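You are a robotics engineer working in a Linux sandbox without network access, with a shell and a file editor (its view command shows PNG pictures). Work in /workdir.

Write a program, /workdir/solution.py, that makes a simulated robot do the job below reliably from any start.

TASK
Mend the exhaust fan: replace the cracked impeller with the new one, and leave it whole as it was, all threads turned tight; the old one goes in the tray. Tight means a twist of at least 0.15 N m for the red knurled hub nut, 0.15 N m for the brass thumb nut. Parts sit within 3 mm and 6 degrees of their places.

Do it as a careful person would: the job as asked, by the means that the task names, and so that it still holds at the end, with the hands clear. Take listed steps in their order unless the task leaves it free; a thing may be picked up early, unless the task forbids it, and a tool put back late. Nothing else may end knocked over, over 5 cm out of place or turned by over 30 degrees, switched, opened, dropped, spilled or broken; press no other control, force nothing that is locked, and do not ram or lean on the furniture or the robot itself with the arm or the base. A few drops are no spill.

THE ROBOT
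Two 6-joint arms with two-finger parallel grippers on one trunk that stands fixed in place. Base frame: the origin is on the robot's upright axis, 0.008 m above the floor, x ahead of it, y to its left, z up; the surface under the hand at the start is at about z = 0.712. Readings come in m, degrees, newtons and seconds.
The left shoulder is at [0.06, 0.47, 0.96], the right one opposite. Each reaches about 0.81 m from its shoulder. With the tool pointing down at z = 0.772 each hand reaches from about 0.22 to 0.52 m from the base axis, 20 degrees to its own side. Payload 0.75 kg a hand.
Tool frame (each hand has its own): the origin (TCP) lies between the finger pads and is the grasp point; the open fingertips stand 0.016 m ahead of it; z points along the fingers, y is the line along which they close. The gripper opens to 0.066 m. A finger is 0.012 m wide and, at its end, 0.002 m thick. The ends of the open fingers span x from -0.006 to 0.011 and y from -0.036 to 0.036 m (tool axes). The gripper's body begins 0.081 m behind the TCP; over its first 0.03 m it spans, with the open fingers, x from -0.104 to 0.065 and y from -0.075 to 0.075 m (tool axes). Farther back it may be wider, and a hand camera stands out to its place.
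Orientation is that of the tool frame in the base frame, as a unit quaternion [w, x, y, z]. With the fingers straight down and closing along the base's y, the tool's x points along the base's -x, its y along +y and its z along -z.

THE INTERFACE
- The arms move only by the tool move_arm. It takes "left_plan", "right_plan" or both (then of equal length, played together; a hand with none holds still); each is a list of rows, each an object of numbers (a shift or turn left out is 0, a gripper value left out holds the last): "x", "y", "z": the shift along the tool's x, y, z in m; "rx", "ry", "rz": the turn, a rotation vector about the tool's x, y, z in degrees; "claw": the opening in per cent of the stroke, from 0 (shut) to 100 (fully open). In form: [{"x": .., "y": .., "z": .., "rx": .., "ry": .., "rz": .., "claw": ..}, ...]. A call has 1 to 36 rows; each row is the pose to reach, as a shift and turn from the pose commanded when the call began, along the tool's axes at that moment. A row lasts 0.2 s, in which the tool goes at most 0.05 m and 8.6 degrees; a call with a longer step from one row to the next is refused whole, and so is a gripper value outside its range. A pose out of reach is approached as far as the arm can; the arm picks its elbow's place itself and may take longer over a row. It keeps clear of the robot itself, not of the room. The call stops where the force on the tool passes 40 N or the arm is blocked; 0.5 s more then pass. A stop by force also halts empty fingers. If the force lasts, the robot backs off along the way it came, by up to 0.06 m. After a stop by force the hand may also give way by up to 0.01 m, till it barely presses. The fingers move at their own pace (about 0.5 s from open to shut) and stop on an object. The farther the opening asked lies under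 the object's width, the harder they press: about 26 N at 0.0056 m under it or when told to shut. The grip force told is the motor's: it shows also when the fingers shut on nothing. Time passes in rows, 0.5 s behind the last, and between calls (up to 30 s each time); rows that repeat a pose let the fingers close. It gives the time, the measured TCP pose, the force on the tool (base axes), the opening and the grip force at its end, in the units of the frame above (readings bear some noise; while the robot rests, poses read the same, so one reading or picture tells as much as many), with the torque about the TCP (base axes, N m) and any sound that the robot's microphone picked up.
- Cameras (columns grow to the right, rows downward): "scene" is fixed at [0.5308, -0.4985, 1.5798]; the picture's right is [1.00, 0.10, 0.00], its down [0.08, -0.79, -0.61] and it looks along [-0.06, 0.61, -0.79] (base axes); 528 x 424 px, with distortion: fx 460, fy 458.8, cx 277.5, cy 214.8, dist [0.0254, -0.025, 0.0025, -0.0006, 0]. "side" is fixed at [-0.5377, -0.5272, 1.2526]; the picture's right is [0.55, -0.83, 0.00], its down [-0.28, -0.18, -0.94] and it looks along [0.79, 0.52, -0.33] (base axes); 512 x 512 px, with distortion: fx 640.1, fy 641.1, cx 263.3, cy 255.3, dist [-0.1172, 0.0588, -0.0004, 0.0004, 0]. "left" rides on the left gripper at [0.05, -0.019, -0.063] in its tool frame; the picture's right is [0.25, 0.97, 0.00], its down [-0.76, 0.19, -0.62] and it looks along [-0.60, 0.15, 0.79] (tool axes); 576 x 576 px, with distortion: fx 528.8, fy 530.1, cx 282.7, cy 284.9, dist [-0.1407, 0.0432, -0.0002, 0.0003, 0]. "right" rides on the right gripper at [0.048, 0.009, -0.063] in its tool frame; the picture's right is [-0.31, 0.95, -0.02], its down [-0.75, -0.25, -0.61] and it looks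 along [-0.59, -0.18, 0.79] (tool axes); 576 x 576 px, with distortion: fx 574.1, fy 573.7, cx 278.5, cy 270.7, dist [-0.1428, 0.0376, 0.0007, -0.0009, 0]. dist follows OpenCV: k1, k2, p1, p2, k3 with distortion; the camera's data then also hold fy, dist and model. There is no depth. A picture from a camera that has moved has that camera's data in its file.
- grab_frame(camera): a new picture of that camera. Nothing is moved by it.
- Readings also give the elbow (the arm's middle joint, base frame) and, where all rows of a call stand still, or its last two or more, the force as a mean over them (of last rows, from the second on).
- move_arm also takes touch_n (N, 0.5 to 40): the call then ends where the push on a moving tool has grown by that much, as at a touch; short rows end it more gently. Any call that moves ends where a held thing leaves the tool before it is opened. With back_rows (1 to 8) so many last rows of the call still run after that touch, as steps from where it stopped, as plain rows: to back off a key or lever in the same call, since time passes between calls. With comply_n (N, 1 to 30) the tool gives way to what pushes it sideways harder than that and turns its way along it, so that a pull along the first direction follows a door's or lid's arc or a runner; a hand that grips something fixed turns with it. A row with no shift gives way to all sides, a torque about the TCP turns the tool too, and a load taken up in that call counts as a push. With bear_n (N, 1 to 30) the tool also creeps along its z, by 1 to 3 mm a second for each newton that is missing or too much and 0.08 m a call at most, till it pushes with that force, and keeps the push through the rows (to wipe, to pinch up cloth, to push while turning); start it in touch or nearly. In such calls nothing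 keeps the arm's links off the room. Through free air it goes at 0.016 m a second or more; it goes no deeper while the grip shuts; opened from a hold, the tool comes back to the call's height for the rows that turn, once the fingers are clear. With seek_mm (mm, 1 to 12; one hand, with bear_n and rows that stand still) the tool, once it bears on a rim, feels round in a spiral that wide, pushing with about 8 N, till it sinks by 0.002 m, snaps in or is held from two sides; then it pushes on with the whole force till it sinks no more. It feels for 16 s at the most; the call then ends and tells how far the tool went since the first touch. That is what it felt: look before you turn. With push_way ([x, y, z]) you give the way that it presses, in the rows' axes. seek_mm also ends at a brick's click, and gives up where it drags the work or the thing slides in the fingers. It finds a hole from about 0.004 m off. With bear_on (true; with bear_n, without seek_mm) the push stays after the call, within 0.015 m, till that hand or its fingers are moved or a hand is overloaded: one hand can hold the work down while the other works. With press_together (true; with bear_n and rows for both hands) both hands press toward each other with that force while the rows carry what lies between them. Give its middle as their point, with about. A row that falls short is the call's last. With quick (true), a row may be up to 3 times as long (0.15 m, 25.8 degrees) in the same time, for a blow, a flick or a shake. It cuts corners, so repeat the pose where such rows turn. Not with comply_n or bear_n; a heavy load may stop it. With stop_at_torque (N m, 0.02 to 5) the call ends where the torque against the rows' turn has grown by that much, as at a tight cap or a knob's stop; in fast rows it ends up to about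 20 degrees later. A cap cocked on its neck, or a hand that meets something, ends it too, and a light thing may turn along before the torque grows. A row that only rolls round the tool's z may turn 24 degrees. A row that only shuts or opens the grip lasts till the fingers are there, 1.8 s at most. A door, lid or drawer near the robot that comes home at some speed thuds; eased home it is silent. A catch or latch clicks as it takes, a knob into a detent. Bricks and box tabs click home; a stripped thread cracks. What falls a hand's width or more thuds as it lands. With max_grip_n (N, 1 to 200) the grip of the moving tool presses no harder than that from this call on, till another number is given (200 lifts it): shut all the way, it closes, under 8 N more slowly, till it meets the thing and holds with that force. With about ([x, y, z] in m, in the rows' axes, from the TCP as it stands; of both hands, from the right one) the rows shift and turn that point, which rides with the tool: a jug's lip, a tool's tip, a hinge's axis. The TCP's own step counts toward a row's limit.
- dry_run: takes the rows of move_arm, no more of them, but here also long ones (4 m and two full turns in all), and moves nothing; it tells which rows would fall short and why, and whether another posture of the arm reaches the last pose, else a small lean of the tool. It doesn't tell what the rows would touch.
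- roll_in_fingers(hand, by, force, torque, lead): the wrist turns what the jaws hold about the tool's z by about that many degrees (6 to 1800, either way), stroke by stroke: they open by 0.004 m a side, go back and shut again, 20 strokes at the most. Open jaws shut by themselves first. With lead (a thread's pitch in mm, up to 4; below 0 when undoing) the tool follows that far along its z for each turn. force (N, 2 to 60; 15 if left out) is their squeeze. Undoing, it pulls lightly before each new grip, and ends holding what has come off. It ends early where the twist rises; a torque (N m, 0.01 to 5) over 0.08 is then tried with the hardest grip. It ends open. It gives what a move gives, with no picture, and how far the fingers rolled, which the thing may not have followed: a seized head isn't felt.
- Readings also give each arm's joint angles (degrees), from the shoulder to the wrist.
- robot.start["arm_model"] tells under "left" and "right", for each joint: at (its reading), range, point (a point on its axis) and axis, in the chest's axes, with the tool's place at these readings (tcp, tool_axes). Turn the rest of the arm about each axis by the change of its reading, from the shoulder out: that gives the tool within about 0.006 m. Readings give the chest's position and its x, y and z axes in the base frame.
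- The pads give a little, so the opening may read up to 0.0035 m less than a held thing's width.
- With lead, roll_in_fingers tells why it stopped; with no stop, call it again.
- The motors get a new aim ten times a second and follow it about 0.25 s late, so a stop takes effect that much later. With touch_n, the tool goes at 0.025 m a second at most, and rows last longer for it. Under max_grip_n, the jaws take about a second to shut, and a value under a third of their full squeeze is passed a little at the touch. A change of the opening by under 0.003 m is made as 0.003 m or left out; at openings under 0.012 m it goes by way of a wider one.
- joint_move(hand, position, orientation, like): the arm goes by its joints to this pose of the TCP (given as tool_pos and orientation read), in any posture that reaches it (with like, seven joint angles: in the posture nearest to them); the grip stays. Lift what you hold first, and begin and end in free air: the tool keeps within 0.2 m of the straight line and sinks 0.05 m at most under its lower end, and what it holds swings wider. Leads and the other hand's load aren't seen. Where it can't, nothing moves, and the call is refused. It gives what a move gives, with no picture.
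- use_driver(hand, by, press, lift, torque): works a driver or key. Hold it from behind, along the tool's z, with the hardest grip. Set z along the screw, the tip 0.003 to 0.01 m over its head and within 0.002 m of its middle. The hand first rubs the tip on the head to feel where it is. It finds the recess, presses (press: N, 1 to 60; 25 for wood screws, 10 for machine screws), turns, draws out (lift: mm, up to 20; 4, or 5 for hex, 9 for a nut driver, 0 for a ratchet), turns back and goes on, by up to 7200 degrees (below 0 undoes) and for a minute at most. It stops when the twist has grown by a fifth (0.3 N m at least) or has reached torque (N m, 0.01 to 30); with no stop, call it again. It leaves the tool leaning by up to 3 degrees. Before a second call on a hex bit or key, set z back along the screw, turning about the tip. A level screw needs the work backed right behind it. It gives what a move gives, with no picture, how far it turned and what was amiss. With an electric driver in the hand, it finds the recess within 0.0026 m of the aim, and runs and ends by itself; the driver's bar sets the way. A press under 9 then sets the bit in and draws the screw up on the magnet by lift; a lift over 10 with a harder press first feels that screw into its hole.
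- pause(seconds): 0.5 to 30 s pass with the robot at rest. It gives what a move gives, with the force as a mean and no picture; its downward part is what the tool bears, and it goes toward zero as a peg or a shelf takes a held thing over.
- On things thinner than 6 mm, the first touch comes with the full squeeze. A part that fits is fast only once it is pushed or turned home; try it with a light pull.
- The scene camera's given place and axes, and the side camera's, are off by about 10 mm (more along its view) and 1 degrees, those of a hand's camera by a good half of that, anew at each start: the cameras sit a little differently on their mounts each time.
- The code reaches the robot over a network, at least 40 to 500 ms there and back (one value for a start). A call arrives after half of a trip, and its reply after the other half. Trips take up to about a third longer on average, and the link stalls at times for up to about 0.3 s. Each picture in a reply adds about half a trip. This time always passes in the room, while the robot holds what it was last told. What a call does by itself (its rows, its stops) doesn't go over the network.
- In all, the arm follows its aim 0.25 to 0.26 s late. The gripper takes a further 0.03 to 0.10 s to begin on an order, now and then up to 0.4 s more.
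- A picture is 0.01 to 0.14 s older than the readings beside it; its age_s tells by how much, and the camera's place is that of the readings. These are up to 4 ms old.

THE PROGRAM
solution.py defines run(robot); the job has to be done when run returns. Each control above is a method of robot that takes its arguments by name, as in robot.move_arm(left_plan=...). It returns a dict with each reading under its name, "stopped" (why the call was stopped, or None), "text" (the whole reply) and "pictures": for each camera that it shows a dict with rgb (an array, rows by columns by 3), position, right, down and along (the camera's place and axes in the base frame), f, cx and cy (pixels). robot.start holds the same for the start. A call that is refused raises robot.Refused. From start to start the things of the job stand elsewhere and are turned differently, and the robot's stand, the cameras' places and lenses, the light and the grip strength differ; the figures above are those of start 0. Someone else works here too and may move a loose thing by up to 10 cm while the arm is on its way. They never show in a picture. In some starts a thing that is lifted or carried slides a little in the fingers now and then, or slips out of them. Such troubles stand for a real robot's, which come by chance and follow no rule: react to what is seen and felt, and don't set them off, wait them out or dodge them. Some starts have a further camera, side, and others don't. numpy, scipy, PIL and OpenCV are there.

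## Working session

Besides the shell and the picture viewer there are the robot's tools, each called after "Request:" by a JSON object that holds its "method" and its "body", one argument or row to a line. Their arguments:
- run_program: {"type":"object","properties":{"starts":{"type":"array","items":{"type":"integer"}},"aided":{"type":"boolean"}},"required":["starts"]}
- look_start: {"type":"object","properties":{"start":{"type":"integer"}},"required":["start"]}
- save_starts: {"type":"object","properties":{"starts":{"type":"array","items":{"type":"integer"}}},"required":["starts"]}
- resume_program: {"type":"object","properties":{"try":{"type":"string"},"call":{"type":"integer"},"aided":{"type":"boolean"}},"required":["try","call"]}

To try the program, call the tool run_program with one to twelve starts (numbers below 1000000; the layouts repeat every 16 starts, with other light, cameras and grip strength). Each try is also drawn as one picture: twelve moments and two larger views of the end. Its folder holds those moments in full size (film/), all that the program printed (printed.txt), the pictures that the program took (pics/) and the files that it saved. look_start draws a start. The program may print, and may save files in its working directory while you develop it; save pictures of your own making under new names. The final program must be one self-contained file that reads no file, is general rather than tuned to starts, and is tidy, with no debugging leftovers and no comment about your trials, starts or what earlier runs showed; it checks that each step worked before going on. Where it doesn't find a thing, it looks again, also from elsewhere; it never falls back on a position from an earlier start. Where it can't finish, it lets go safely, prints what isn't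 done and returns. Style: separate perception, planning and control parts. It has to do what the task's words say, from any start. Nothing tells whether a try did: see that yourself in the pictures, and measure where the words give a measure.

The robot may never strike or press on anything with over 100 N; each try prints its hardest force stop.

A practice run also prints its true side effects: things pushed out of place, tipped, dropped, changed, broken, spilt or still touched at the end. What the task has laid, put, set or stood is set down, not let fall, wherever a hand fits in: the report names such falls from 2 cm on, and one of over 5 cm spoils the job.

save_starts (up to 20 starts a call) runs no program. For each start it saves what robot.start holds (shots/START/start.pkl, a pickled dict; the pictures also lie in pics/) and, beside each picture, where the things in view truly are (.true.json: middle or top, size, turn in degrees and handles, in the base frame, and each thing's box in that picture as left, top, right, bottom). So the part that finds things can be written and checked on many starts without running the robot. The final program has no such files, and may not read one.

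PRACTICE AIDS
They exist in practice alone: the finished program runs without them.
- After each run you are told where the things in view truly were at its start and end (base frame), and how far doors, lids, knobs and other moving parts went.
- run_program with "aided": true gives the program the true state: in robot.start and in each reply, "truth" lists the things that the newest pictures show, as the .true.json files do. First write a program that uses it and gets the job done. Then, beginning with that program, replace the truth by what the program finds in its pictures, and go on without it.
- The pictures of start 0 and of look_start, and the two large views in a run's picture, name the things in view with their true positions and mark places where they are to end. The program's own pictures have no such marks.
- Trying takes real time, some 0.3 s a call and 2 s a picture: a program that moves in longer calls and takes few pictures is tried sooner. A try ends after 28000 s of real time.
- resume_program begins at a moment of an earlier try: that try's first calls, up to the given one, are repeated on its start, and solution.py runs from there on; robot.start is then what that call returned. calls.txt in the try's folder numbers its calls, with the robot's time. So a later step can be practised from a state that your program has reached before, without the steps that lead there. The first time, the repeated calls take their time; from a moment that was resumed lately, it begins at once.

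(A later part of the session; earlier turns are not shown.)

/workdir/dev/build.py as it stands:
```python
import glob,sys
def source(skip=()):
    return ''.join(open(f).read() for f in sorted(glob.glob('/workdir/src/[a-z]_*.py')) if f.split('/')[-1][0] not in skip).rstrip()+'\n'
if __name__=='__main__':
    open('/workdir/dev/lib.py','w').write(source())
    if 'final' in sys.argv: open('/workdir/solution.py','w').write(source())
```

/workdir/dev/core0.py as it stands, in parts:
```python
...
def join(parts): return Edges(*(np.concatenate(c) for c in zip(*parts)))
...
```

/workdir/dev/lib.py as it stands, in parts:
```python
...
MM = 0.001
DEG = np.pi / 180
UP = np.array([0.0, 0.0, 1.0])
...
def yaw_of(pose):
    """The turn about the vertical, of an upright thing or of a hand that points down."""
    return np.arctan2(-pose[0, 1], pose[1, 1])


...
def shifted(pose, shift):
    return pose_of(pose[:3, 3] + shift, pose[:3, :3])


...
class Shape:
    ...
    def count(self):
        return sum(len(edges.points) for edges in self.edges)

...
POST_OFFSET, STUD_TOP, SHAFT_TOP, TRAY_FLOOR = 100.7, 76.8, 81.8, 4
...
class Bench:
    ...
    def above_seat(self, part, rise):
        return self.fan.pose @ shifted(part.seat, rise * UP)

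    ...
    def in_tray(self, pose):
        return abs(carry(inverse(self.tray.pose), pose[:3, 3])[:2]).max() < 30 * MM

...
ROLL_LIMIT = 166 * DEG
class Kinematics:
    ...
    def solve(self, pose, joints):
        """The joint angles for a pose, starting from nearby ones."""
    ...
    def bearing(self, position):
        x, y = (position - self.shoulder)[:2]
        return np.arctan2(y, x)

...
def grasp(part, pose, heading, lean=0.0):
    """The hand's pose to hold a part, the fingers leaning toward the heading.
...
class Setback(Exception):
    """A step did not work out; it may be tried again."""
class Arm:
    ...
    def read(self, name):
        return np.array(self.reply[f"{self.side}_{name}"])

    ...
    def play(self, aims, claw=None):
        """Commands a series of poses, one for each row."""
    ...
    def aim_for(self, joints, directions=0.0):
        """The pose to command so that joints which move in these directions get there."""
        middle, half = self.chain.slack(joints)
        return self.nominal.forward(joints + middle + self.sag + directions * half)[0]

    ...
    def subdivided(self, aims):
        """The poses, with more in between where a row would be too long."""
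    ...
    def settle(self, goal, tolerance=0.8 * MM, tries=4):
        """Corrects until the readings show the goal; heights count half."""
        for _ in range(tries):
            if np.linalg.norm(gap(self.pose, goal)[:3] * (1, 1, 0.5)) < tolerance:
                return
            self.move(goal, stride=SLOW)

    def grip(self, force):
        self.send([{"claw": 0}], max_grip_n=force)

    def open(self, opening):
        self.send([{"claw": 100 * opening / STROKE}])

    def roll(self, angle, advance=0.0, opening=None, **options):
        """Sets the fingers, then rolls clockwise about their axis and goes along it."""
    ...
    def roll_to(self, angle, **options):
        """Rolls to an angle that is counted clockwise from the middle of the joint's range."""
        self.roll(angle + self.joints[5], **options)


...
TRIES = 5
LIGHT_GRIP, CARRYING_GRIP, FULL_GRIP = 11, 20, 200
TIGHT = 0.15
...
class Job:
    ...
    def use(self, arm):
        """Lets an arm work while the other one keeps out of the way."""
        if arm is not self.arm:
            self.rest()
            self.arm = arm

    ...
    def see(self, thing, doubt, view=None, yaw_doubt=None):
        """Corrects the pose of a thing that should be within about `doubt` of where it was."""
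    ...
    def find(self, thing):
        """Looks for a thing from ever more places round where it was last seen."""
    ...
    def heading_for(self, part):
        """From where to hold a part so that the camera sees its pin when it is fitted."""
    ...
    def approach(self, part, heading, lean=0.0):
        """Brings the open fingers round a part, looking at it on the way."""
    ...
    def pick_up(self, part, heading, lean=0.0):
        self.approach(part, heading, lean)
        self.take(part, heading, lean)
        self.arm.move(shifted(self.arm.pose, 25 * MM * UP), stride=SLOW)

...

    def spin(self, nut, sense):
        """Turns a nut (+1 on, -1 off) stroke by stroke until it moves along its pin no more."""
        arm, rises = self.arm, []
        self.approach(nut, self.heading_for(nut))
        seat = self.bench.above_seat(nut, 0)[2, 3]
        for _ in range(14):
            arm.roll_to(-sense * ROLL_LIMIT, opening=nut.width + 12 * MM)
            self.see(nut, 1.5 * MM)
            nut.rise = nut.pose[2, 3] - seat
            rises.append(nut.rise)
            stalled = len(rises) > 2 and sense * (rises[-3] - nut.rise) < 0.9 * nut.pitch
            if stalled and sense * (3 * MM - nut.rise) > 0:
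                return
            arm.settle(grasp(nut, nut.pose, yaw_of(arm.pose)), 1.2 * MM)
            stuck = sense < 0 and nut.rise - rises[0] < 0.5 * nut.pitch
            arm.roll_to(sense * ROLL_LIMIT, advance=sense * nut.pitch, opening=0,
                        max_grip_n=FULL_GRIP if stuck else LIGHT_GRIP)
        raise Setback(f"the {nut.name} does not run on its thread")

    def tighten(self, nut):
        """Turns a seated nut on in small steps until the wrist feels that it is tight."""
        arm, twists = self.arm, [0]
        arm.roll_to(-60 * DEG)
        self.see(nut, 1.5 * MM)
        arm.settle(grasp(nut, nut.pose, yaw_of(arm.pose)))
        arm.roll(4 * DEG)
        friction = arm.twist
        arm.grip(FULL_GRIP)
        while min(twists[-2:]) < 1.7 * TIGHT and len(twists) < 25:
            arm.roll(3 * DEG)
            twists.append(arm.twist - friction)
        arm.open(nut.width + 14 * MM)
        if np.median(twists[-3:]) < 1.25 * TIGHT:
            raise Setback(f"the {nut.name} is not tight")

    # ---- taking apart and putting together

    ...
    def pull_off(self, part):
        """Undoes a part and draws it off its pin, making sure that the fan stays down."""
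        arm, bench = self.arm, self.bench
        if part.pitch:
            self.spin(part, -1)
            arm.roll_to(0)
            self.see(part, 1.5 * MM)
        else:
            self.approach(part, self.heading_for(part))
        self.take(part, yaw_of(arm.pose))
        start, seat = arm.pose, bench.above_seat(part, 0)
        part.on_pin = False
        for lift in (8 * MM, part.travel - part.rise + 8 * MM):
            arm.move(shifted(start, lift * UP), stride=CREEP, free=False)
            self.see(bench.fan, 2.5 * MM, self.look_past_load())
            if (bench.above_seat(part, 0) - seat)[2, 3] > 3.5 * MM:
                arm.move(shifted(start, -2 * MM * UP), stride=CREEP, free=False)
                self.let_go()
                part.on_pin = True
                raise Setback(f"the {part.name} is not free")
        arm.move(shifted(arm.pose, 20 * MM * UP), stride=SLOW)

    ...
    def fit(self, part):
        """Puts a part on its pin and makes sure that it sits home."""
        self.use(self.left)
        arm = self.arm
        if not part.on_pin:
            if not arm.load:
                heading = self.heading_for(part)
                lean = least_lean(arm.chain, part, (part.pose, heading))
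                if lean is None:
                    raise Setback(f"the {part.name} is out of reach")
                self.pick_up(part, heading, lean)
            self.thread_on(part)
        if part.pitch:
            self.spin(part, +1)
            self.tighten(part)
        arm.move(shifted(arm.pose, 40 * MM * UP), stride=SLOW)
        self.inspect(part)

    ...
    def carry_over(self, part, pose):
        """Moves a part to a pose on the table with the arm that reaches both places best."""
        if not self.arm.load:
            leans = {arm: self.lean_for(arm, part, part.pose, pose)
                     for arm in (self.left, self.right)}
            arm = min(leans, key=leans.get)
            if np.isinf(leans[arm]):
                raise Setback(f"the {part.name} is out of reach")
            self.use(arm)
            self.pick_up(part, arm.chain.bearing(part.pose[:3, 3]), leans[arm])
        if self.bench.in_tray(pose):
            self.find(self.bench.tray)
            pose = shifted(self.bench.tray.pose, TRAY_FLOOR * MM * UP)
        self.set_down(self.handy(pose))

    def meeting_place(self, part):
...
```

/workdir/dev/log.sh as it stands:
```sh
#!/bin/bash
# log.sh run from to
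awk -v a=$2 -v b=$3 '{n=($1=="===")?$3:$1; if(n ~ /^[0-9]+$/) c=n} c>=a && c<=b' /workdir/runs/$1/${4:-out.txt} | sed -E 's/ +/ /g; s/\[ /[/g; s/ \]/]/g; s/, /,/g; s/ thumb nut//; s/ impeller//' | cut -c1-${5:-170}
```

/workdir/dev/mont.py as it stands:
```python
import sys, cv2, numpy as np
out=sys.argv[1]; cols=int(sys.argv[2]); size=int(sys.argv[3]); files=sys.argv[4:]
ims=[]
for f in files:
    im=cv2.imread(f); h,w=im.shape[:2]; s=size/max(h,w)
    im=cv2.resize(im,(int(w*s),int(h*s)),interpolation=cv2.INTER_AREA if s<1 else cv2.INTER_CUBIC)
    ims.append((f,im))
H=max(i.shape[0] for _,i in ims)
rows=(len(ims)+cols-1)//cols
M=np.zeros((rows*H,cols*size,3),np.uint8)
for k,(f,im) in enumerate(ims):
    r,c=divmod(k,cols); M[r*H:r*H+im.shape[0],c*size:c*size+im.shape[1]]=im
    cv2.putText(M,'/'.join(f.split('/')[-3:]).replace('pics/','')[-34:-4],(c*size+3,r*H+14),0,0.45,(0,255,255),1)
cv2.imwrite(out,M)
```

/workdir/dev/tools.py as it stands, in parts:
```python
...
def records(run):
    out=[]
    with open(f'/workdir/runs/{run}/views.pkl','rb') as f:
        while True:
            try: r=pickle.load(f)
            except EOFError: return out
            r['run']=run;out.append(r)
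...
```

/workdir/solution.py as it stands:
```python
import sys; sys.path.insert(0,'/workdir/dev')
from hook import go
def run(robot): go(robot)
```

View /workdir/runs/017_start12/film.png

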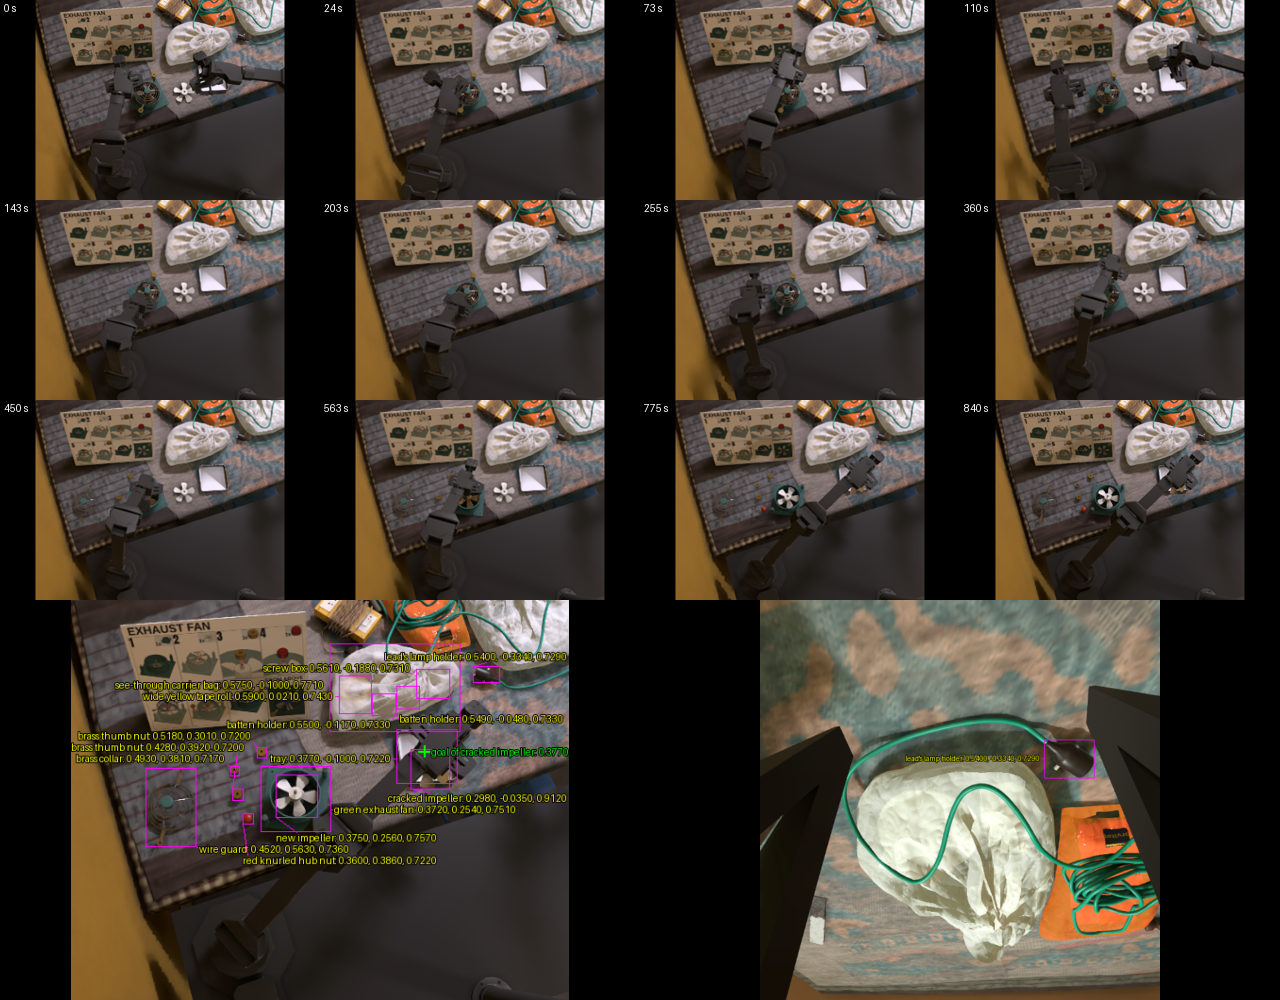

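```bash
cd /workdir && cat > dev/t19.py <<'E'
from tools import *
for run in sys.argv[1:]:
    last=None
    print(run)
    for r in records(run):
        g=[t for t in r['truth'] if 'green ex' in t['name']]
        if g:
            g=g[0];c=(round(g['centre'][0]*1000),round(g['centre'][1]*1000),round(g['yaw']),round(g['tilt']))
            if last is None or max(abs(np.array(c)-last))>1: print(r['n'],c,end='; ');last=c
    print()
E
cd dev; python t19.py 017_start12 017_start2 017_start8; python - <<'E'
import sys
sys.path.insert(0,'/workdir/dev')
from tools import *
r=records('017_start12')
for t in r[20]['truth']: print(t)
E
cat /workdir/runs/017_start12/printed.txt | head -30; dev=1
```

```text
017_start12
6 (389, 250, -82, 0); 80 (387, 251, -82, 0); 91 (384, 254, -82, 0); 140 (382, 255, -81, 0); 150 (380, 256, -81, 0); 207 (378, 257, -115, 0); 224 (376, 258, -115, 0); 228 (374, 259, -114, 0); 248 (374, 253, -113, 0); 286 (372, 254, -113, 0); 
017_start2
6 (518, 178, -106, 0); 64 (474, 210, -106, 0); 129 (472, 211, -106, 0); 139 (470, 212, -105, 0); 192 (466, 215, -106, 0); 225 (464, 216, -106, 0); 
017_start8
6 (419, 170, -72, 0); 86 (418, 172, -73, 0); 133 (417, 174, -72, 0); 137 (415, 174, -72, 0); 210 (414, 176, -71, 0); 
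{'name': 'new impeller', 'centre': [0.35, 0.071, 0.727], 'size': [0.105, 0.107, 0.029], 'yaw': 52.0, 'tilt': 0, 'foot_top_z': [0.712, 0.741]}
{'name': 'brass collar', 'centre': [0.389, 0.25, 0.776], 'size': [0.02, 0.02, 0.01], 'yaw': -82.0, 'tilt': 0, 'foot_top_z': [0.771, 0.781]}
{'name': 'wire guard', 'centre': [0.389, 0.25, 0.795], 'size': [0.209, 0.128, 0.049], 'yaw': -37.0, 'tilt': 0, 'foot_top_z': [0.771, 0.819]}
{'name': 'red knurled hub nut', 'centre': [0.389, 0.25, 0.79], 'size': [0.025, 0.025, 0.019], 'yaw': -82.0, 'tilt': 0, 'foot_top_z': [0.781, 0.8]}
{'name': 'brass thumb nut', 'centre': [0.312, 0.308, 0.782], 'size': [0.025, 0.025, 0.016], 'yaw': -82.0, 'tilt': 0, 'foot_top_z': [0.774, 0.791]}
{'name': 'brass thumb nut', 'centre': [0.466, 0.192, 0.782], 'size': [0.025, 0.025, 0.016], 'yaw': -82.0, 'tilt': 0, 'foot_top_z': [0.774, 0.791]}
{'name': 'cracked impeller', 'centre': [0.389, 0.247, 0.757], 'size': [0.105, 0.107, 0.029], 'yaw': -82.0, 'tilt': 0, 'foot_top_z': [0.743, 0.771]}
{'name': 'fan scrap', 'top': [0.377, -0.1, 0.716], 'size': [0.135, 0.135], 'yaw': -104.0}
{'name': 'tray', 'centre': [0.377, -0.1, 0.722], 'size': [0.141, 0.141, 0.02], 'yaw': -104.0, 'tilt': 0, 'foot_top_z': [0.712, 0.732]}
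{'name': 'green exhaust fan', 'centre': [0.389, 0.25, 0.751], 'size': [0.163, 0.163, 0.078], 'yaw': -82.0, 'tilt': 0, 'foot_top_z': [0.712, 0.791]}
{'name': 'see-through carrier bag', 'centre': [0.575, -0.1, 0.771], 'corners': [[0.667, 0.042, 0.729], [0.51, 0.088, 0.732], [0.539, -0.246, 0.75], [0.605, -0.242, 0.745]], 'top_z': 0.852}
{'name': 'batten holder', 'centre': [0.549, -0.048, 0.733], 'size': [0.061, 0.061, 0.041], 'yaw': -88.0, 'tilt': 0, 'foot_top_z': [0.712, 0.753]}
{'name': 'batten holder', 'centre': [0.55, -0.117, 0.733], 'size': [0.061, 0.061, 0.041], 'yaw': -88.0, 'tilt': 0, 'foot_top_z': [0.712, 0.753]}
{'name': 'wide yellow tape roll', 'centre': [0.59, 0.021, 0.743], 'size': [0.079, 0.076, 0.06], 'yaw': -88.0, 'tilt': 0, 'foot_top_z': [0.712, 0.773]}
{'name': 'ceiling rose', 'centre': [0.637, -0.088, 0.766], 'size': [0.06, 0.06, 0.029], 'yaw': -88.0, 'tilt': 0, 'foot_top_z': [0.752, 0.781]}
{'name': 'screw box', 'centre': [0.561, -0.188, 0.731], 'size': [0.068, 0.044, 0.038], 'yaw': -83.0, 'tilt': 0, 'foot_top_z': [0.712, 0.75]}
```

```bash
cd /workdir && dev/log.sh 017_start12 296 345; ls runs/017_start12/own | sort -n | tail -42 | tr '\n' ' '
```

```text
=== STEP 296 fit the new (812s)
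296 pick_up l new -28 0
296 approach l new -28 0
298 see new [-0.1 -1.3 -0.7] [-0.4 0. -0.4] 0.92/117 T[350,71,712] y52 t0
300 see new [0.1 -0.6 -0.3] [-0.4 -0.1 0.1] 0.91/117 T[350,71,712] y52 t0
302 see new [0.1 -0.1 -0.1] [-0.4 0. -0.1] 0.89/102 T[350,71,712] y52 t0
302 take l new -28 0
304 thread_on l new
306 held [0.1 0.2 0.3] [0.4 -0.4 -0.4] 0.86/77 w31.1 F[-2.7 1. -1.5] T[375,256,830] y31 t1
306 see fan [-0.1 0.4 -0.] [-0. -0.1 -0.] 0.96/76 T[372,254,712] y-113 t0
308 held [0.2 -0.1 -0.2] [-0.1 -0.2 0.1] 0.86/77 w31.1 F[0.7 0. -1.] T[377,255,800] y31 t1
308 see fan [-0.1 -0.4 0.1] [0. 0.1 0.] 0.90/57 T[372,254,712] y-113 t0
310 moved [0.3 0.4 0.7] [0.1 -0.1 0.] F [0.7 0. -0.2]
311 held [-0.3 0.3 0.1] [0.7 0.6 -0.3] 0.87/79 w31.1 F[0.7 0. -0.2] T[375,256,783] y31 t1
311 lower l [372.3 257.5 745.3]
312 moved [0.6 -0.3 3.5] [-0.1 0. -0.1] F [-2.9 1.4 11.1]
312 let_go l
314 inspect l new
315 see new [-0.3 0.2 0.4] [-0.4 -0. -0.4] 0.88/111 T[375,256,743] y30 t0 rise -0.11
315 see fan [-0.2 0.1 0.2] [-0.4 -0.1 0.3] 0.97/85 T[372,254,712] y-113 t0
=== STEP 316 lay the cracked in the tray (851s)
316 carry_over l cracked [380.2 -92.5 715.1]
316 pick_up l cracked 19 21
316 approach l cracked 19 21
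318 see cracked [-0.2 -0.6 -0.4] [-0.1 0.1 -0.2] 0.99/67 T[310,548,712] y-48 t0
320 see cracked [0.1 0.2 0.4] [-0.2 0.2 -0.] 0.88/96 T[310,548,712] y-48 t0
322 see cracked [-0.2 -0.2 0.] [-0.1 0.3 0.] 0.83/96 T[310,548,712] y-48 t0
322 take l cracked 19 21
323 settle 1 [-0.7 0. -0.5] [-0.1 0.1 0.1]
325 find l tray
Setback: the hand does not get there.
329 carry_over l cracked [380.2 -92.5 715.1]
329 find l tray
331 held [0.7 -1. -0.9] [-0.6 -0.2 -0.2] 0.84/76 w29.4 F[-0.6 1.8 -1.3] T[309,23,872] y-129 t21
333 held [-0.9 0.2 0.9] [0.4 0.8 -0.2] 0.83/73 w29.4 F[0.5 -1.4 0.4] T[225,-70,873] y-78 t21
335 held [0.1 0. 0.1] [-0.2 -0.3 0.2] 0.81/71 w29.4 F[6. -6.7 1.2] T[430,50,865] y179 t22
337 held [-0.1 -0. 0.1] [-0.1 0. -0.1] 0.83/73 w29.4 F[-0.9 1.3 -1.6] T[388,18,872] y-123 t22
339 held [0. -0. -0.] [-0.1 -0. -0.] 0.82/74 w29.4 F[1.6 -2.2 -0.3] T[301,114,873] y-125 t21
341 held [0.1 -0.9 -1.] [-0.6 0.4 0.2] 0.73/66 w29.4 F[1. -1.9 1.1] T[245,30,873] y-144 t22
343 held [-0.3 0.9 1.] [0.7 -0.3 -0.2] 0.81/72 w29.4 F[2. -4.8 -0.9] T[297,-36,870] y-133 t22
Setback: the tray is not where it was.
345 find l tray
284.png 286.png 289.png 294.png 298.png 300.png 302.png 306.png 308.png 311.png 315.png 318.png 320.png 322.png 331.png 333.png 335.png 337.png 339.png 341.png 343.png 347.png 349.png 351.png 353.png 355.png 357.png 359.png 363.png 365.png 367.png 369.png 371.png 373.png 375.png 379.png 381.png 383.png 385.png 387.png 389.png 391.png 
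```

```bash
cd /workdir && R=runs/017_start12/own; python dev/mont.py v/a.png 4 330 $R/289.png $R/306.png $R/308.png $R/315.png $R/331.png $R/337.png $R/239.png $R/244.png; dev/log.sh 017_start2 160 181
```

```text
162 settle 4 [-1.5 -0. 0.] [-0.1 0.2 -0.]
164 moved [-0.6 0.4 -5.3] [0.2 0.2 0.] F [6. -4.1 -0.2]
165 held [0.1 -0.1 0.4] [0.7 -0.6 0.] 0.91/41 w23.5 F[6. -4.1 -0.2] T[515,130,797] y-44 t1
165 see fan [-2.1 1.8 -3.4] [0. -0.3 -0.1] 0.71/44 T[469,212,726] y-106 t0
166 moved [0.9 -0.7 -0.7] [-0. -0.1 0.] F [0.1 -0.5 -0.7]
167 held [-0. 0. 0.] [0.1 -0.1 -0.] 0.91/41 w23.5 F[0.1 -0.5 -0.7] T[517,129,806] y-44 t1
167 see fan [-0.8 -0.2 0.8] [0.5 -0.6 0.4] 0.78/56 T[469,212,726] y-106 t0
Setback: stopped in row 7 (left hand): the held thing left the tool; the commanded pose is now the measured one.
170 moved [1.6 -2.1 14.8] [-1. -1.2 -0.1] F [-4. 3.9 -1.]
171 find l far
172 moved [-0.5 -0.4 -6.9] [0.4 0.7 -0.3] F [0. -0.1 0.3]
173 scan far [792. 54.3 730.2] 0.67/52
180 scan far [809.2 277.1 728.5] 0.85/67
=== STEP 181 take off the guard (527s)
181 approach l guard -60
```

View /workdir/v/a.png

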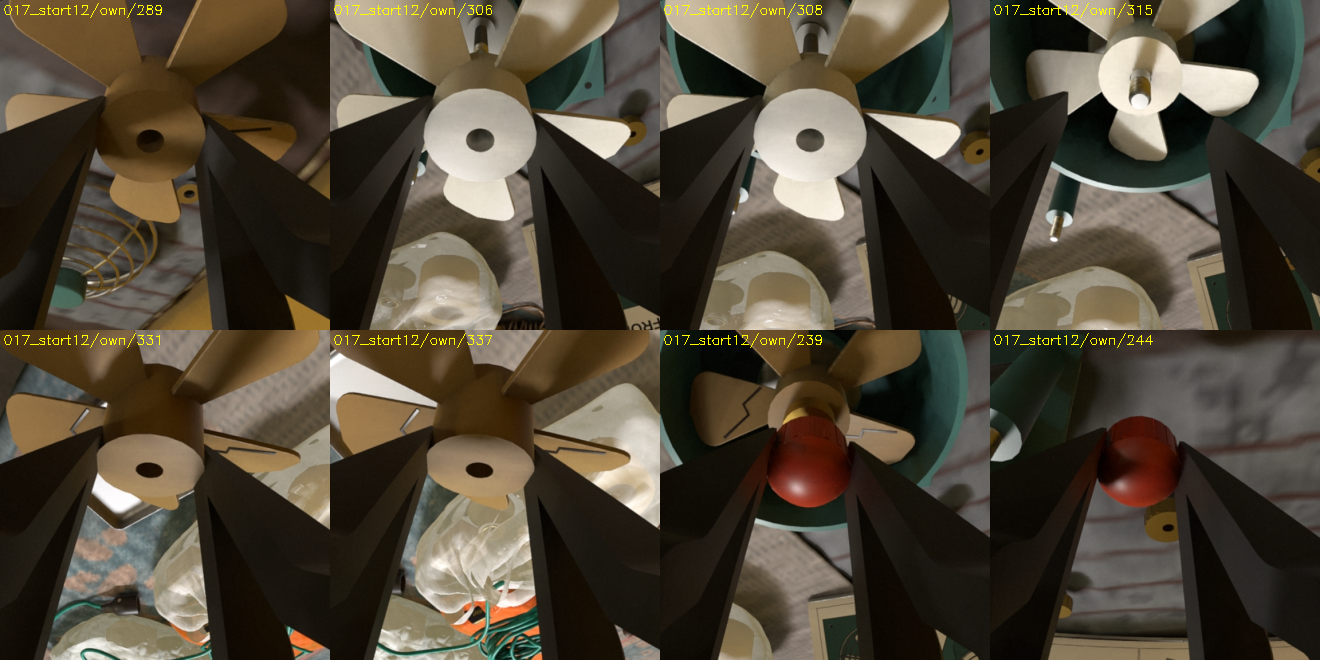

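```bash
cd /workdir && python - <<'E'
import re
def sub(f,a,b,n=1):
    s=open(f).read();assert s.count(a)>=1,(f,a);open(f,'w').write(s.replace(a,b) if n==0 else s.replace(a,b,n))
open('dev/ed.py','w').write('''def sub(f,a,b):
    import glob
    f=glob.glob('/workdir/src/'+f+'_*.py')[0] if len(f)==1 else f
    s=open(f).read();assert s.count(a)==1,(f,s.count(a),a);open(f,'w').write(s.replace(a,b))
def put(f,name,text):
    """replaces a whole def or class (with its indentation taken from the text)"""
    import glob,re
    f=glob.glob('/workdir/src/'+f+'_*.py')[0];L=open(f).read().split('\\n')
    hits=[i for i,l in enumerate(L) if re.match(r'\\s*(def|class) '+name+r'\\b',l)]
    text=text.strip('\\n')
    if len(hits)>1: hits=[i for i in hits if L[i].split('(')[0]==text.split('(')[0]]
    assert len(hits)==1,(name,hits);i=hits[0];ind=len(L[i])-len(L[i].lstrip());j=i+1
    while j<len(L) and (not L[j].strip() or len(L[j])-len(L[j].lstrip())>ind): j+=1
    k=j
    while not L[j-1].strip(): j-=1
    open(f,'w').write('\\n'.join(L[:i]+(text.split('\\n')+L[j:] if text else L[k:])))
''')
import sys;sys.path.insert(0,'dev')
from ed import *
sub('e','''    def grip(self, force):''','''    def press(self, depth):
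        """Leans on what the hand holds by aiming that far below it; a depth of 0 eases off."""
        joints = self.chain.solve(shifted(self.pose, -depth * UP), self.joints)
        directions = np.clip((joints - self.joints) / (0.12 * DEG), -1, 1)
        self.play(self.subdivided([self.aim_for(joints, directions)] * 2))

    def grip(self, force):''')
put('f','spin','''
    def spin(self, nut, sense):
        """Turns a loose nut (+1 on, -1 off) stroke by stroke until it climbs or sinks no more."""
        arm, rises = self.arm, []
        seat = self.bench.above_seat(nut, 0)[2, 3]
        while len(rises) < 3 or sense * (rises[-3] - rises[-1]) > 0.9 * nut.pitch:
            if rises:
                arm.settle(grasp(nut, nut.pose, yaw_of(arm.pose)), 1.2 * MM)
                arm.roll_to(sense * ROLL_LIMIT, advance=sense * nut.pitch, opening=0,
                            max_grip_n=LIGHT_GRIP)
            arm.roll_to(-sense * ROLL_LIMIT, opening=nut.width + 12 * MM)
            self.see(nut, 1.5 * MM)
            nut.rise = nut.pose[2, 3] - seat
            rises.append(nut.rise)
        if sense * (nut.rise - 3 * MM) > 0:
            raise Setback(f"the {nut.name} does not run on its thread")

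    def bear_on(self, nut):
        """Grips a nut hard and leans on it, so that the fan does not turn along with it."""
        self.arm.grip(FULL_GRIP)
        self.arm.press(4 * MM)

    def ease_off(self, nut):
        self.arm.press(0)
        self.arm.open(nut.width + 12 * MM)

    def loosen(self, nut):
        self.arm.settle(grasp(nut, nut.pose, yaw_of(self.arm.pose)))
        self.bear_on(nut)
        self.arm.roll(-35 * DEG)
        self.ease_off(nut)
''')
put('f','tighten','''
    def tighten(self, nut):
        """Turns a seated nut on in small steps until the wrist feels that it is tight."""
        arm, twists = self.arm, [0]
        arm.roll_to(-30 * DEG)
        self.see(nut, 1.5 * MM)
        arm.settle(grasp(nut, nut.pose, yaw_of(arm.pose)))
        arm.roll(4 * DEG)
        friction = arm.twist
        self.bear_on(nut)
        while min(twists[-2:]) < 1.7 * TIGHT and len(twists) < 16:
            arm.roll(3 * DEG)
            twists.append(arm.twist - friction)
        self.ease_off(nut)
        if np.median(twists[-3:]) < 1.25 * TIGHT:
            raise Setback(f"the {nut.name} is not tight")
''')
sub('f','''        if part.pitch:
            self.spin(part, -1)
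            arm.roll_to(0)
            self.see(part, 1.5 * MM)
        else:
            self.approach(part, self.heading_for(part))
''','''        self.approach(part, self.heading_for(part))
        if part.pitch:
            self.loosen(part)
            self.spin(part, -1)
            arm.roll_to(0)
            self.see(part, 1.5 * MM)
''')
sub('f','''            self.spin(part, +1)
''','''            self.approach(part, self.heading_for(part))
            self.spin(part, +1)
''')
sub('f','''            self.use(arm)
            self.pick_up(part, arm.chain.bearing(part.pose[:3, 3]), leans[arm])
        if self.bench.in_tray(pose):
            self.find(self.bench.tray)
            pose = shifted(self.bench.tray.pose, TRAY_FLOOR * MM * UP)
''','''            self.use(arm)
            if to_tray:
                self.find(self.bench.tray)
            self.pick_up(part, arm.chain.bearing(part.pose[:3, 3]), leans[arm])
        if to_tray:
            pose = shifted(self.bench.tray.pose, TRAY_FLOOR * MM * UP)
''')
sub('f','''that reaches both places best."""
''','''that reaches both places best."""
        to_tray = self.bench.in_tray(pose)
''')
sub('f','LIGHT_GRIP, CARRYING_GRIP, FULL_GRIP = 11, 20, 200','LIGHT_GRIP, CARRYING_GRIP, FULL_GRIP = 9, 20, 200')
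E
python dev/build.py && python -c "import sys;sys.path.insert(0,'dev');import hook"
```

```text
(no output)
```

Request:
{"method": "resume_program", "body": {
  "try": "017_start12",
  "call": 316,
  "aided": true
}}

```text
start 12: the program ran to its end; ended at 1046 s after 172 calls; force stops 0; side effects: fan frame was pushed out of place; fan spinner is still touched; picture: runs/018_start12/film.png
truly, at the start (base frame, m): new impeller middle [0.35, 0.071, 0.727], turned 52.0 degrees; brass collar middle [0.389, 0.25, 0.776], turned -82.0 degrees; wire guard middle [0.389, 0.25, 0.795], turned -37.0 degrees; red knurled hub nut middle [0.389, 0.25, 0.79], turned -82.0 degrees; brass thumb nut middle [0.312, 0.308, 0.782], turned -82.0 degrees; brass thumb nut middle [0.466, 0.192, 0.782], turned -82.0 degrees; cracked impeller middle [0.389, 0.247, 0.757], turned -82.0 degrees; fan scrap top [0.377, -0.1, 0.716], turned -104.0 degrees; green exhaust fan middle [0.389, 0.25, 0.751], turned -82.0 degrees; tray middle [0.377, -0.1, 0.722], turned -104.0 degrees; batten holder middle [0.549, -0.048, 0.733], turned -88.0 degrees; see-through carrier bag middle [0.575, -0.1, 0.771]; exhaust fan leaflet middle [0.712, 0.334, 0.845], turned -103.0 degrees; wide yellow tape roll middle [0.59, 0.021, 0.743], turned -88.0 degrees; batten holder middle [0.55, -0.117, 0.733], turned -88.0 degrees; screw box middle [0.561, -0.188, 0.731], turned -83.0 degrees
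truly, at the end (base frame, m): new impeller middle [0.271, 0.259, 0.885], turned 27.0 degrees; brass collar middle [0.269, 0.257, 0.904], turned -106.0 degrees; wire guard middle [0.452, 0.563, 0.736], turned -30.0 degrees; red knurled hub nut middle [0.269, 0.256, 0.925], turned 21.0 degrees; brass thumb nut middle [0.428, 0.392, 0.72], turned -77.0 degrees; brass thumb nut middle [0.518, 0.301, 0.72], turned -87.0 degrees; cracked impeller middle [0.378, -0.105, 0.73], turned -128.0 degrees; fan scrap top [0.377, -0.1, 0.716], turned -104.0 degrees; green exhaust fan middle [0.268, 0.257, 0.879], turned -118.0 degrees; lead's lamp holder middle [0.54, -0.334, 0.729], turned 138.0 degrees; lamp holder push bar middle [0.542, -0.337, 0.729], slid to -0.003 (shut -0.003, open 0.003); holder box middle [0.625, -0.424, 0.744], turned -88.0 degrees; fan plate box middle [0.65, -0.549, 0.768], turned -41.0 degrees; tray middle [0.377, -0.1, 0.722], turned -104.0 degrees; wide yellow tape roll middle [0.59, 0.021, 0.743], turned -88.0 degrees; screw box middle [0.561, -0.188, 0.731], turned -83.0 degrees
truly, parts that move: lamp holder push bar slides from -3 (shut) to 3 (open) mm: -3 at the start, -3 to -3 on the way, -3 at the end
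```

```bash
cd /workdir && dev/log.sh 018_start12 316 470 | grep -v " settle" | cut -c1-150
```

```text
=== STEP 316 lay the cracked in the tray (0s)
316 carry_over l cracked [380.2 -92.5 715.1]
316 find l tray
318 scan tray [381.9 -97.4 715.1] 0.75/103
318 pick_up l cracked 19 21
318 approach l cracked 19 21
320 see cracked [-0.1 -0.4 0.1] [-0.1 0.2 -0.1] 0.99/73 T[310,548,712] y-48 t0
322 see cracked [-0.2 -0.2 -0.1] [-0.2 0.2 -0.] 0.87/96 T[310,548,712] y-48 t0
324 see cracked [0.2 0. 0.2] [-0.2 0.3 -0.1] 0.83/96 T[310,548,712] y-48 t0
324 take l cracked 19 21
330 set_down l [381.9 -97.4 719.1]
332 held [0. -0. 0.1] [0. -0. -0.9] 0.80/72 w29.4 F[-1.1 1.6 -0.1] T[377,-103,752] y-129 t0
332 lower l [381.9 -97.4 719.1]
333 moved [1. -1.8 6.4] [-0.4 -0.3 0.1] F [-2.2 6.1 2.2]
333 let_go l
336 see cracked [0. 0.2 -0.4] [0. 0.3 -0.3] 0.88/99 T[378,-105,716] y-128 t0
=== STEP 337 fit the collar (39s)
337 pick_up l collar -11 0
337 approach l collar -11 0
339 see collar [0.1 0.1 -0.4] [-0. -0. -0.] 0.93/69 T[493,381,712] y-79 t0
341 see collar [-0.3 0.1 0.4] [0. -0. 0.] 0.97/72 T[493,381,712] y-79 t0
343 see collar [0.1 -0. -0.1] [0. 0. 0.] 0.97/72 T[493,381,712] y-79 t0
343 take l collar -11 0
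345 thread_on l collar
347 held [-0. 0.1 0.4] [-0.3 -0. 0.] 0.98/43 w17.9 F[0.1 0.3 -1.] T[372,254,831] y-102 t1
347 see fan [0.2 0.3 -0.2] [0. -0.1 -0.5] 0.83/167 T[372,254,712] y-113 t0
349 held [0. -0.1 -0.1] [-0.5 0.1 -0.] 0.98/44 w17.9 F[1.1 -2. -0.5] T[372,254,799] y-102 t0
349 see fan [-0. -0.3 0.2] [0.1 0.1 -0.1] 0.91/135 T[372,254,712] y-113 t0
354 moved [2.7 -2. 6.5] [-0.4 -0.9 0.] F [-2.4 1.7 6.]
355 held [-0.4 0.3 0.4] [2.5 3.3 -0.] 0.96/44 w17.9 F[-2.4 1.7 6.] T[375,252,789] y-102 t4
357 held [-0.1 0.1 0.2] [0.2 0.2 0.] 0.98/45 w17.9 F[2.4 -1.1 -1.1] T[374,253,797] y-102 t1
357 see fan [-0. -0.1 -0.2] [-0. 0.1 -0.1] 0.92/134 T[372,254,712] y-113 t0
360 moved [0.1 -0.4 0.4] [-0. -0. 0.] F [-0.2 0.6 -0.9]
361 held [-0. -0. -0.1] [0. 0.3 -0.] 1.00/45 w17.9 F[-0.2 0.6 -0.9] T[372,254,784] y-102 t1
361 lower l [372.4 257.5 773.8]
362 moved [0.5 -0.4 2.3] [0. -0.2 -0.] F [-0.6 1.1 3.2]
363 moved [1.3 -1.1 6.2] [-0.1 -0.5 -0.1] F [-4.3 2.9 16.7]
363 let_go l
365 inspect l collar
366 see collar [-1.3 1.8 1.4] [0.1 -0.1 0.] 0.82/61 T[372,255,771] y-101 t0 rise -0.45
366 see fan [0.1 0.1 0.2] [-0.1 -0.1 2.] 0.95/152 T[372,254,712] y-113 t0
=== STEP 367 fit the hub nut (93s)
367 pick_up l hub nut -15 0
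367 approach l hub nut -15 0
369 see hub nut [0.2 0.4 -0.1] [0.1 0. 0.] 0.95/72 T[360,386,712] y50 t0
371 see hub nut [0.1 -0.5 -0.1] [0.1 0.2 0.] 0.84/59 T[360,386,712] y50 t0
373 see hub nut [-0.1 -0. 0.2] [-0.1 -0.1 -0.] 0.82/54 T[360,386,712] y50 t0
373 take l hub nut -15 0
377 thread_on l hub nut
379 held [0.2 -0. -0.1] [2.6 2.3 -0.] 0.92/33 w22.7 F[-0.3 -0.1 -0.6] T[371,252,831] y33 t0
379 see fan [1. -3.8 -0.3] [-0.8 -0.1 0.2] 0.83/194 T[373,251,712] y-113 t0
381 held [-0.2 0.2 0.4] [0.5 -0.1 0.] 0.91/32 w22.7 F[-0.6 0.4 -0.4] T[373,251,799] y32 t4
381 see fan [0.1 0.3 0.] [-0.5 0.1 -0.] 0.85/158 T[373,251,712] y-113 t0
386 moved [0.4 -0.8 4.1] [-0.3 -0.5 -0.1] F [-3.4 0.4 1.2]
387 held [-0.6 0.4 0.7] [-0.3 1.8 0.] 0.78/28 w22.7 F[-3.4 0.4 1.2] T[374,251,787] y32 t0
389 held [0. -0.1 -0.] [-0.6 0.5 -0.] 0.86/31 w22.7 F[2.9 -2.4 -1.] T[373,251,795] y32 t1
389 see fan [-3.5 1.7 0.1] [-0.6 -0.1 1.2] 0.80/147 T[370,253,712] y-112 t0
391 moved [0.9 -0.5 4.4] [-0.1 -0.4 0.2] F [-2. 0.6 1.3]
392 held [-0.5 -0.2 0.5] [-0. 0.8 0.] 0.75/27 w22.7 F[-2. 0.6 1.3] T[370,253,787] y32 t0
394 held [-0.1 0.2 0.1] [0.6 1.8 -0.] 0.72/26 w22.7 F[-0.6 -0.1 -1.3] T[370,253,798] y32 t1
394 see fan [0.3 0.1 0.1] [-0.6 -0.1 -0.1] 0.83/147 T[370,253,712] y-112 t0
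397 moved [0.3 0.4 4.2] [-0.3 -0.1 0.3] F [-3.3 2.7 5.1]
398 held [-0.8 0.1 0.9] [-0.8 2.2 0.] 0.69/25 w22.7 F[-3.3 2.7 5.1] T[370,253,787] y33 t0
400 held [0.1 0.1 -0.1] [0.4 0.3 0.] 0.70/26 w22.7 F[1.6 -1.3 -1.] T[370,254,796] y33 t2
400 see fan [-2.8 3.3 0.] [-0.7 -0.3 2.2] 0.81/137 T[367,257,712] y-109 t0
402 moved [2.6 -1.1 7.8] [-0.7 -0.9 -0.2] F [-1.5 1.8 13.9]
403 held [-0.2 0.3 0.5] [0.2 0.6 -0.] 0.78/28 w22.4 F[-1.5 1.8 13.9] T[371,256,790] y33 t3
405 held [0.1 -0. -0.1] [0.3 0.1 0.] 0.77/27 w22.4 F[2.5 -1.3 -0.3] T[368,257,796] y33 t3
405 see fan [-0.2 0.4 -0.2] [-0.6 -0.2 0.2] 0.80/136 T[367,257,712] y-109 t0
408 moved [0.9 -0.1 4.3] [-0.4 -0.4 0.5] F [-1.2 1. 5.]
409 held [-0.4 -0. 1.2] [-0.9 0.2 -0.] 0.71/25 w23.0 F[-1.2 1. 5.] T[367,257,787] y33 t0
410 moved [-4.7 3.1 -8.4] [0.7 1.3 0.5] F [-0.7 -0.1 -10.1]
411 held [-0.4 0.1 0.5] [-1.1 1.1 -0.] 0.60/21 w23.0 F[-0.7 -0.1 -10.1] T[363,260,788] y33 t1
411 see fan [-3.7 4. 0.7] [-0.2 -0.6 1.9] 0.69/102 T[363,261,712] y-107 t1
417 moved [3.3 -0.4 6.7] [-0.4 -0.8 0.1] F [1.2 1.4 -4.4]
418 held [-0.2 0.1 -0.1] [0.3 0.7 0.] 0.70/26 w23.0 F[1.2 1.4 -4.4] T[368,259,789] y33 t1
420 held [0.1 -0.2 -0.8] [-1. -0.2 0.] 0.78/28 w22.7 F[2.3 -2.5 -11.8] T[364,260,794] y33 t5
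420 see fan [3.3 3.8 5.] [2. -1. -2.2] 0.47/69 T[365,264,714] y-109 t5
Setback: the fan is not where it was.
422 find l fan
424 held [0. 0.2 -0.1] [-0.1 -0.1 0.] 0.74/26 w22.4 F[1.5 -0.6 -9.7] T[256,336,917] y32 t10
426 held [0.1 0.2 -0.2] [0.7 -0.7 0.] 0.77/27 w22.4 F[-0.8 1.4 -9.4] T[254,183,915] y102 t9
429 held [-0.1 -0.2 0.1] [-0.1 -0.8 -0.] 0.77/27 w22.4 F[-0.7 0.8 -11.] T[398,389,915] y-38 t8
431 held [0.1 -0.1 -0.2] [-0.4 -2.4 0.] 0.69/24 w22.4 F[1.8 -1.5 -11.2] T[347,319,914] y41 t7
433 held [0.1 0.1 -0.4] [0.7 -0.7 0.] 0.68/23 w22.4 F[1.6 -0.8 -9.1] T[251,404,918] y46 t5
435 held [0.1 -0.1 -0.1] [-0.3 -0.7 -0.] 0.71/24 w22.4 F[-0.7 0. -11.1] T[250,357,916] y-9 t4
437 held [0.1 -0.1 -0.2] [-0.3 -0.3 -0.] 0.74/25 w22.4 F[-0.9 -1.1 -10.6] T[268,255,914] y21 t5
Setback: the fan is not where it was.
439 find l fan
441 held [-0.1 0. -0.1] [0.3 1.2 0.] 0.76/26 w22.4 F[1.4 -0.8 -9.4] T[255,335,916] y32 t3
443 held [0.1 0.3 -0.3] [1.7 -0.8 -0.] 0.77/27 w22.4 F[-1.9 1.4 -10.2] T[254,184,915] y102 t3
446 held [-0. -0.1 -0.1] [-0.5 0.8 -0.] 0.83/29 w22.4 F[-2.5 0.6 -11.1] T[398,389,915] y-38 t3
448 held [0.1 0. -0.1] [0.1 -0.6 -0.] 0.77/27 w22.4 F[2. -1.7 -10.1] T[347,319,914] y39 t3
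450 held [0. -0. -0.] [0.1 -0.6 0.] 0.74/26 w22.4 F[2.9 -1.1 -8.7] T[251,404,918] y45 t2
452 held [0. 0.1 0.1] [0.2 0.7 0.] 0.79/27 w22.4 F[-2.2 0.6 -10.7] T[250,357,917] y-10 t3
454 held [-0.2 0. 0.] [1. 1.4 0.] 0.80/28 w22.4 F[-0.9 1.5 -11.2] T[268,255,914] y21 t3
Setback: the fan is not where it was.
456 find l fan
458 held [-0.1 0. 0.1] [0.2 0.2 0.] 0.80/28 w22.4 F[2.1 -0.6 -10.] T[255,335,915] y32 t3
460 held [0.1 0.3 -0.2] [2. -0.6 0.] 0.83/29 w22.4 F[-1.1 1.6 -10.4] T[254,183,915] y102 t2
463 held [-0. -0.1 -0.2] [-0.2 0.4 -0.] 0.77/27 w22.4 F[-2.3 0.8 -10.9] T[398,390,916] y-38 t2
465 held [0.1 -0. -0.] [0.3 -1.5 0.] 0.77/27 w22.4 F[0.3 -0.4 -9.9] T[348,319,913] y39 t2
467 held [0.1 0. -0.1] [0.4 -0.9 0.] 0.80/28 w22.4 F[3.4 -0.8 -9.5] T[251,405,918] y45 t1
469 held [-0. 0.2 -0.1] [3.5 0.7 0.] 0.86/30 w22.4 F[1.9 -0.9 -10.3] T[250,356,917] y-10 t2
```

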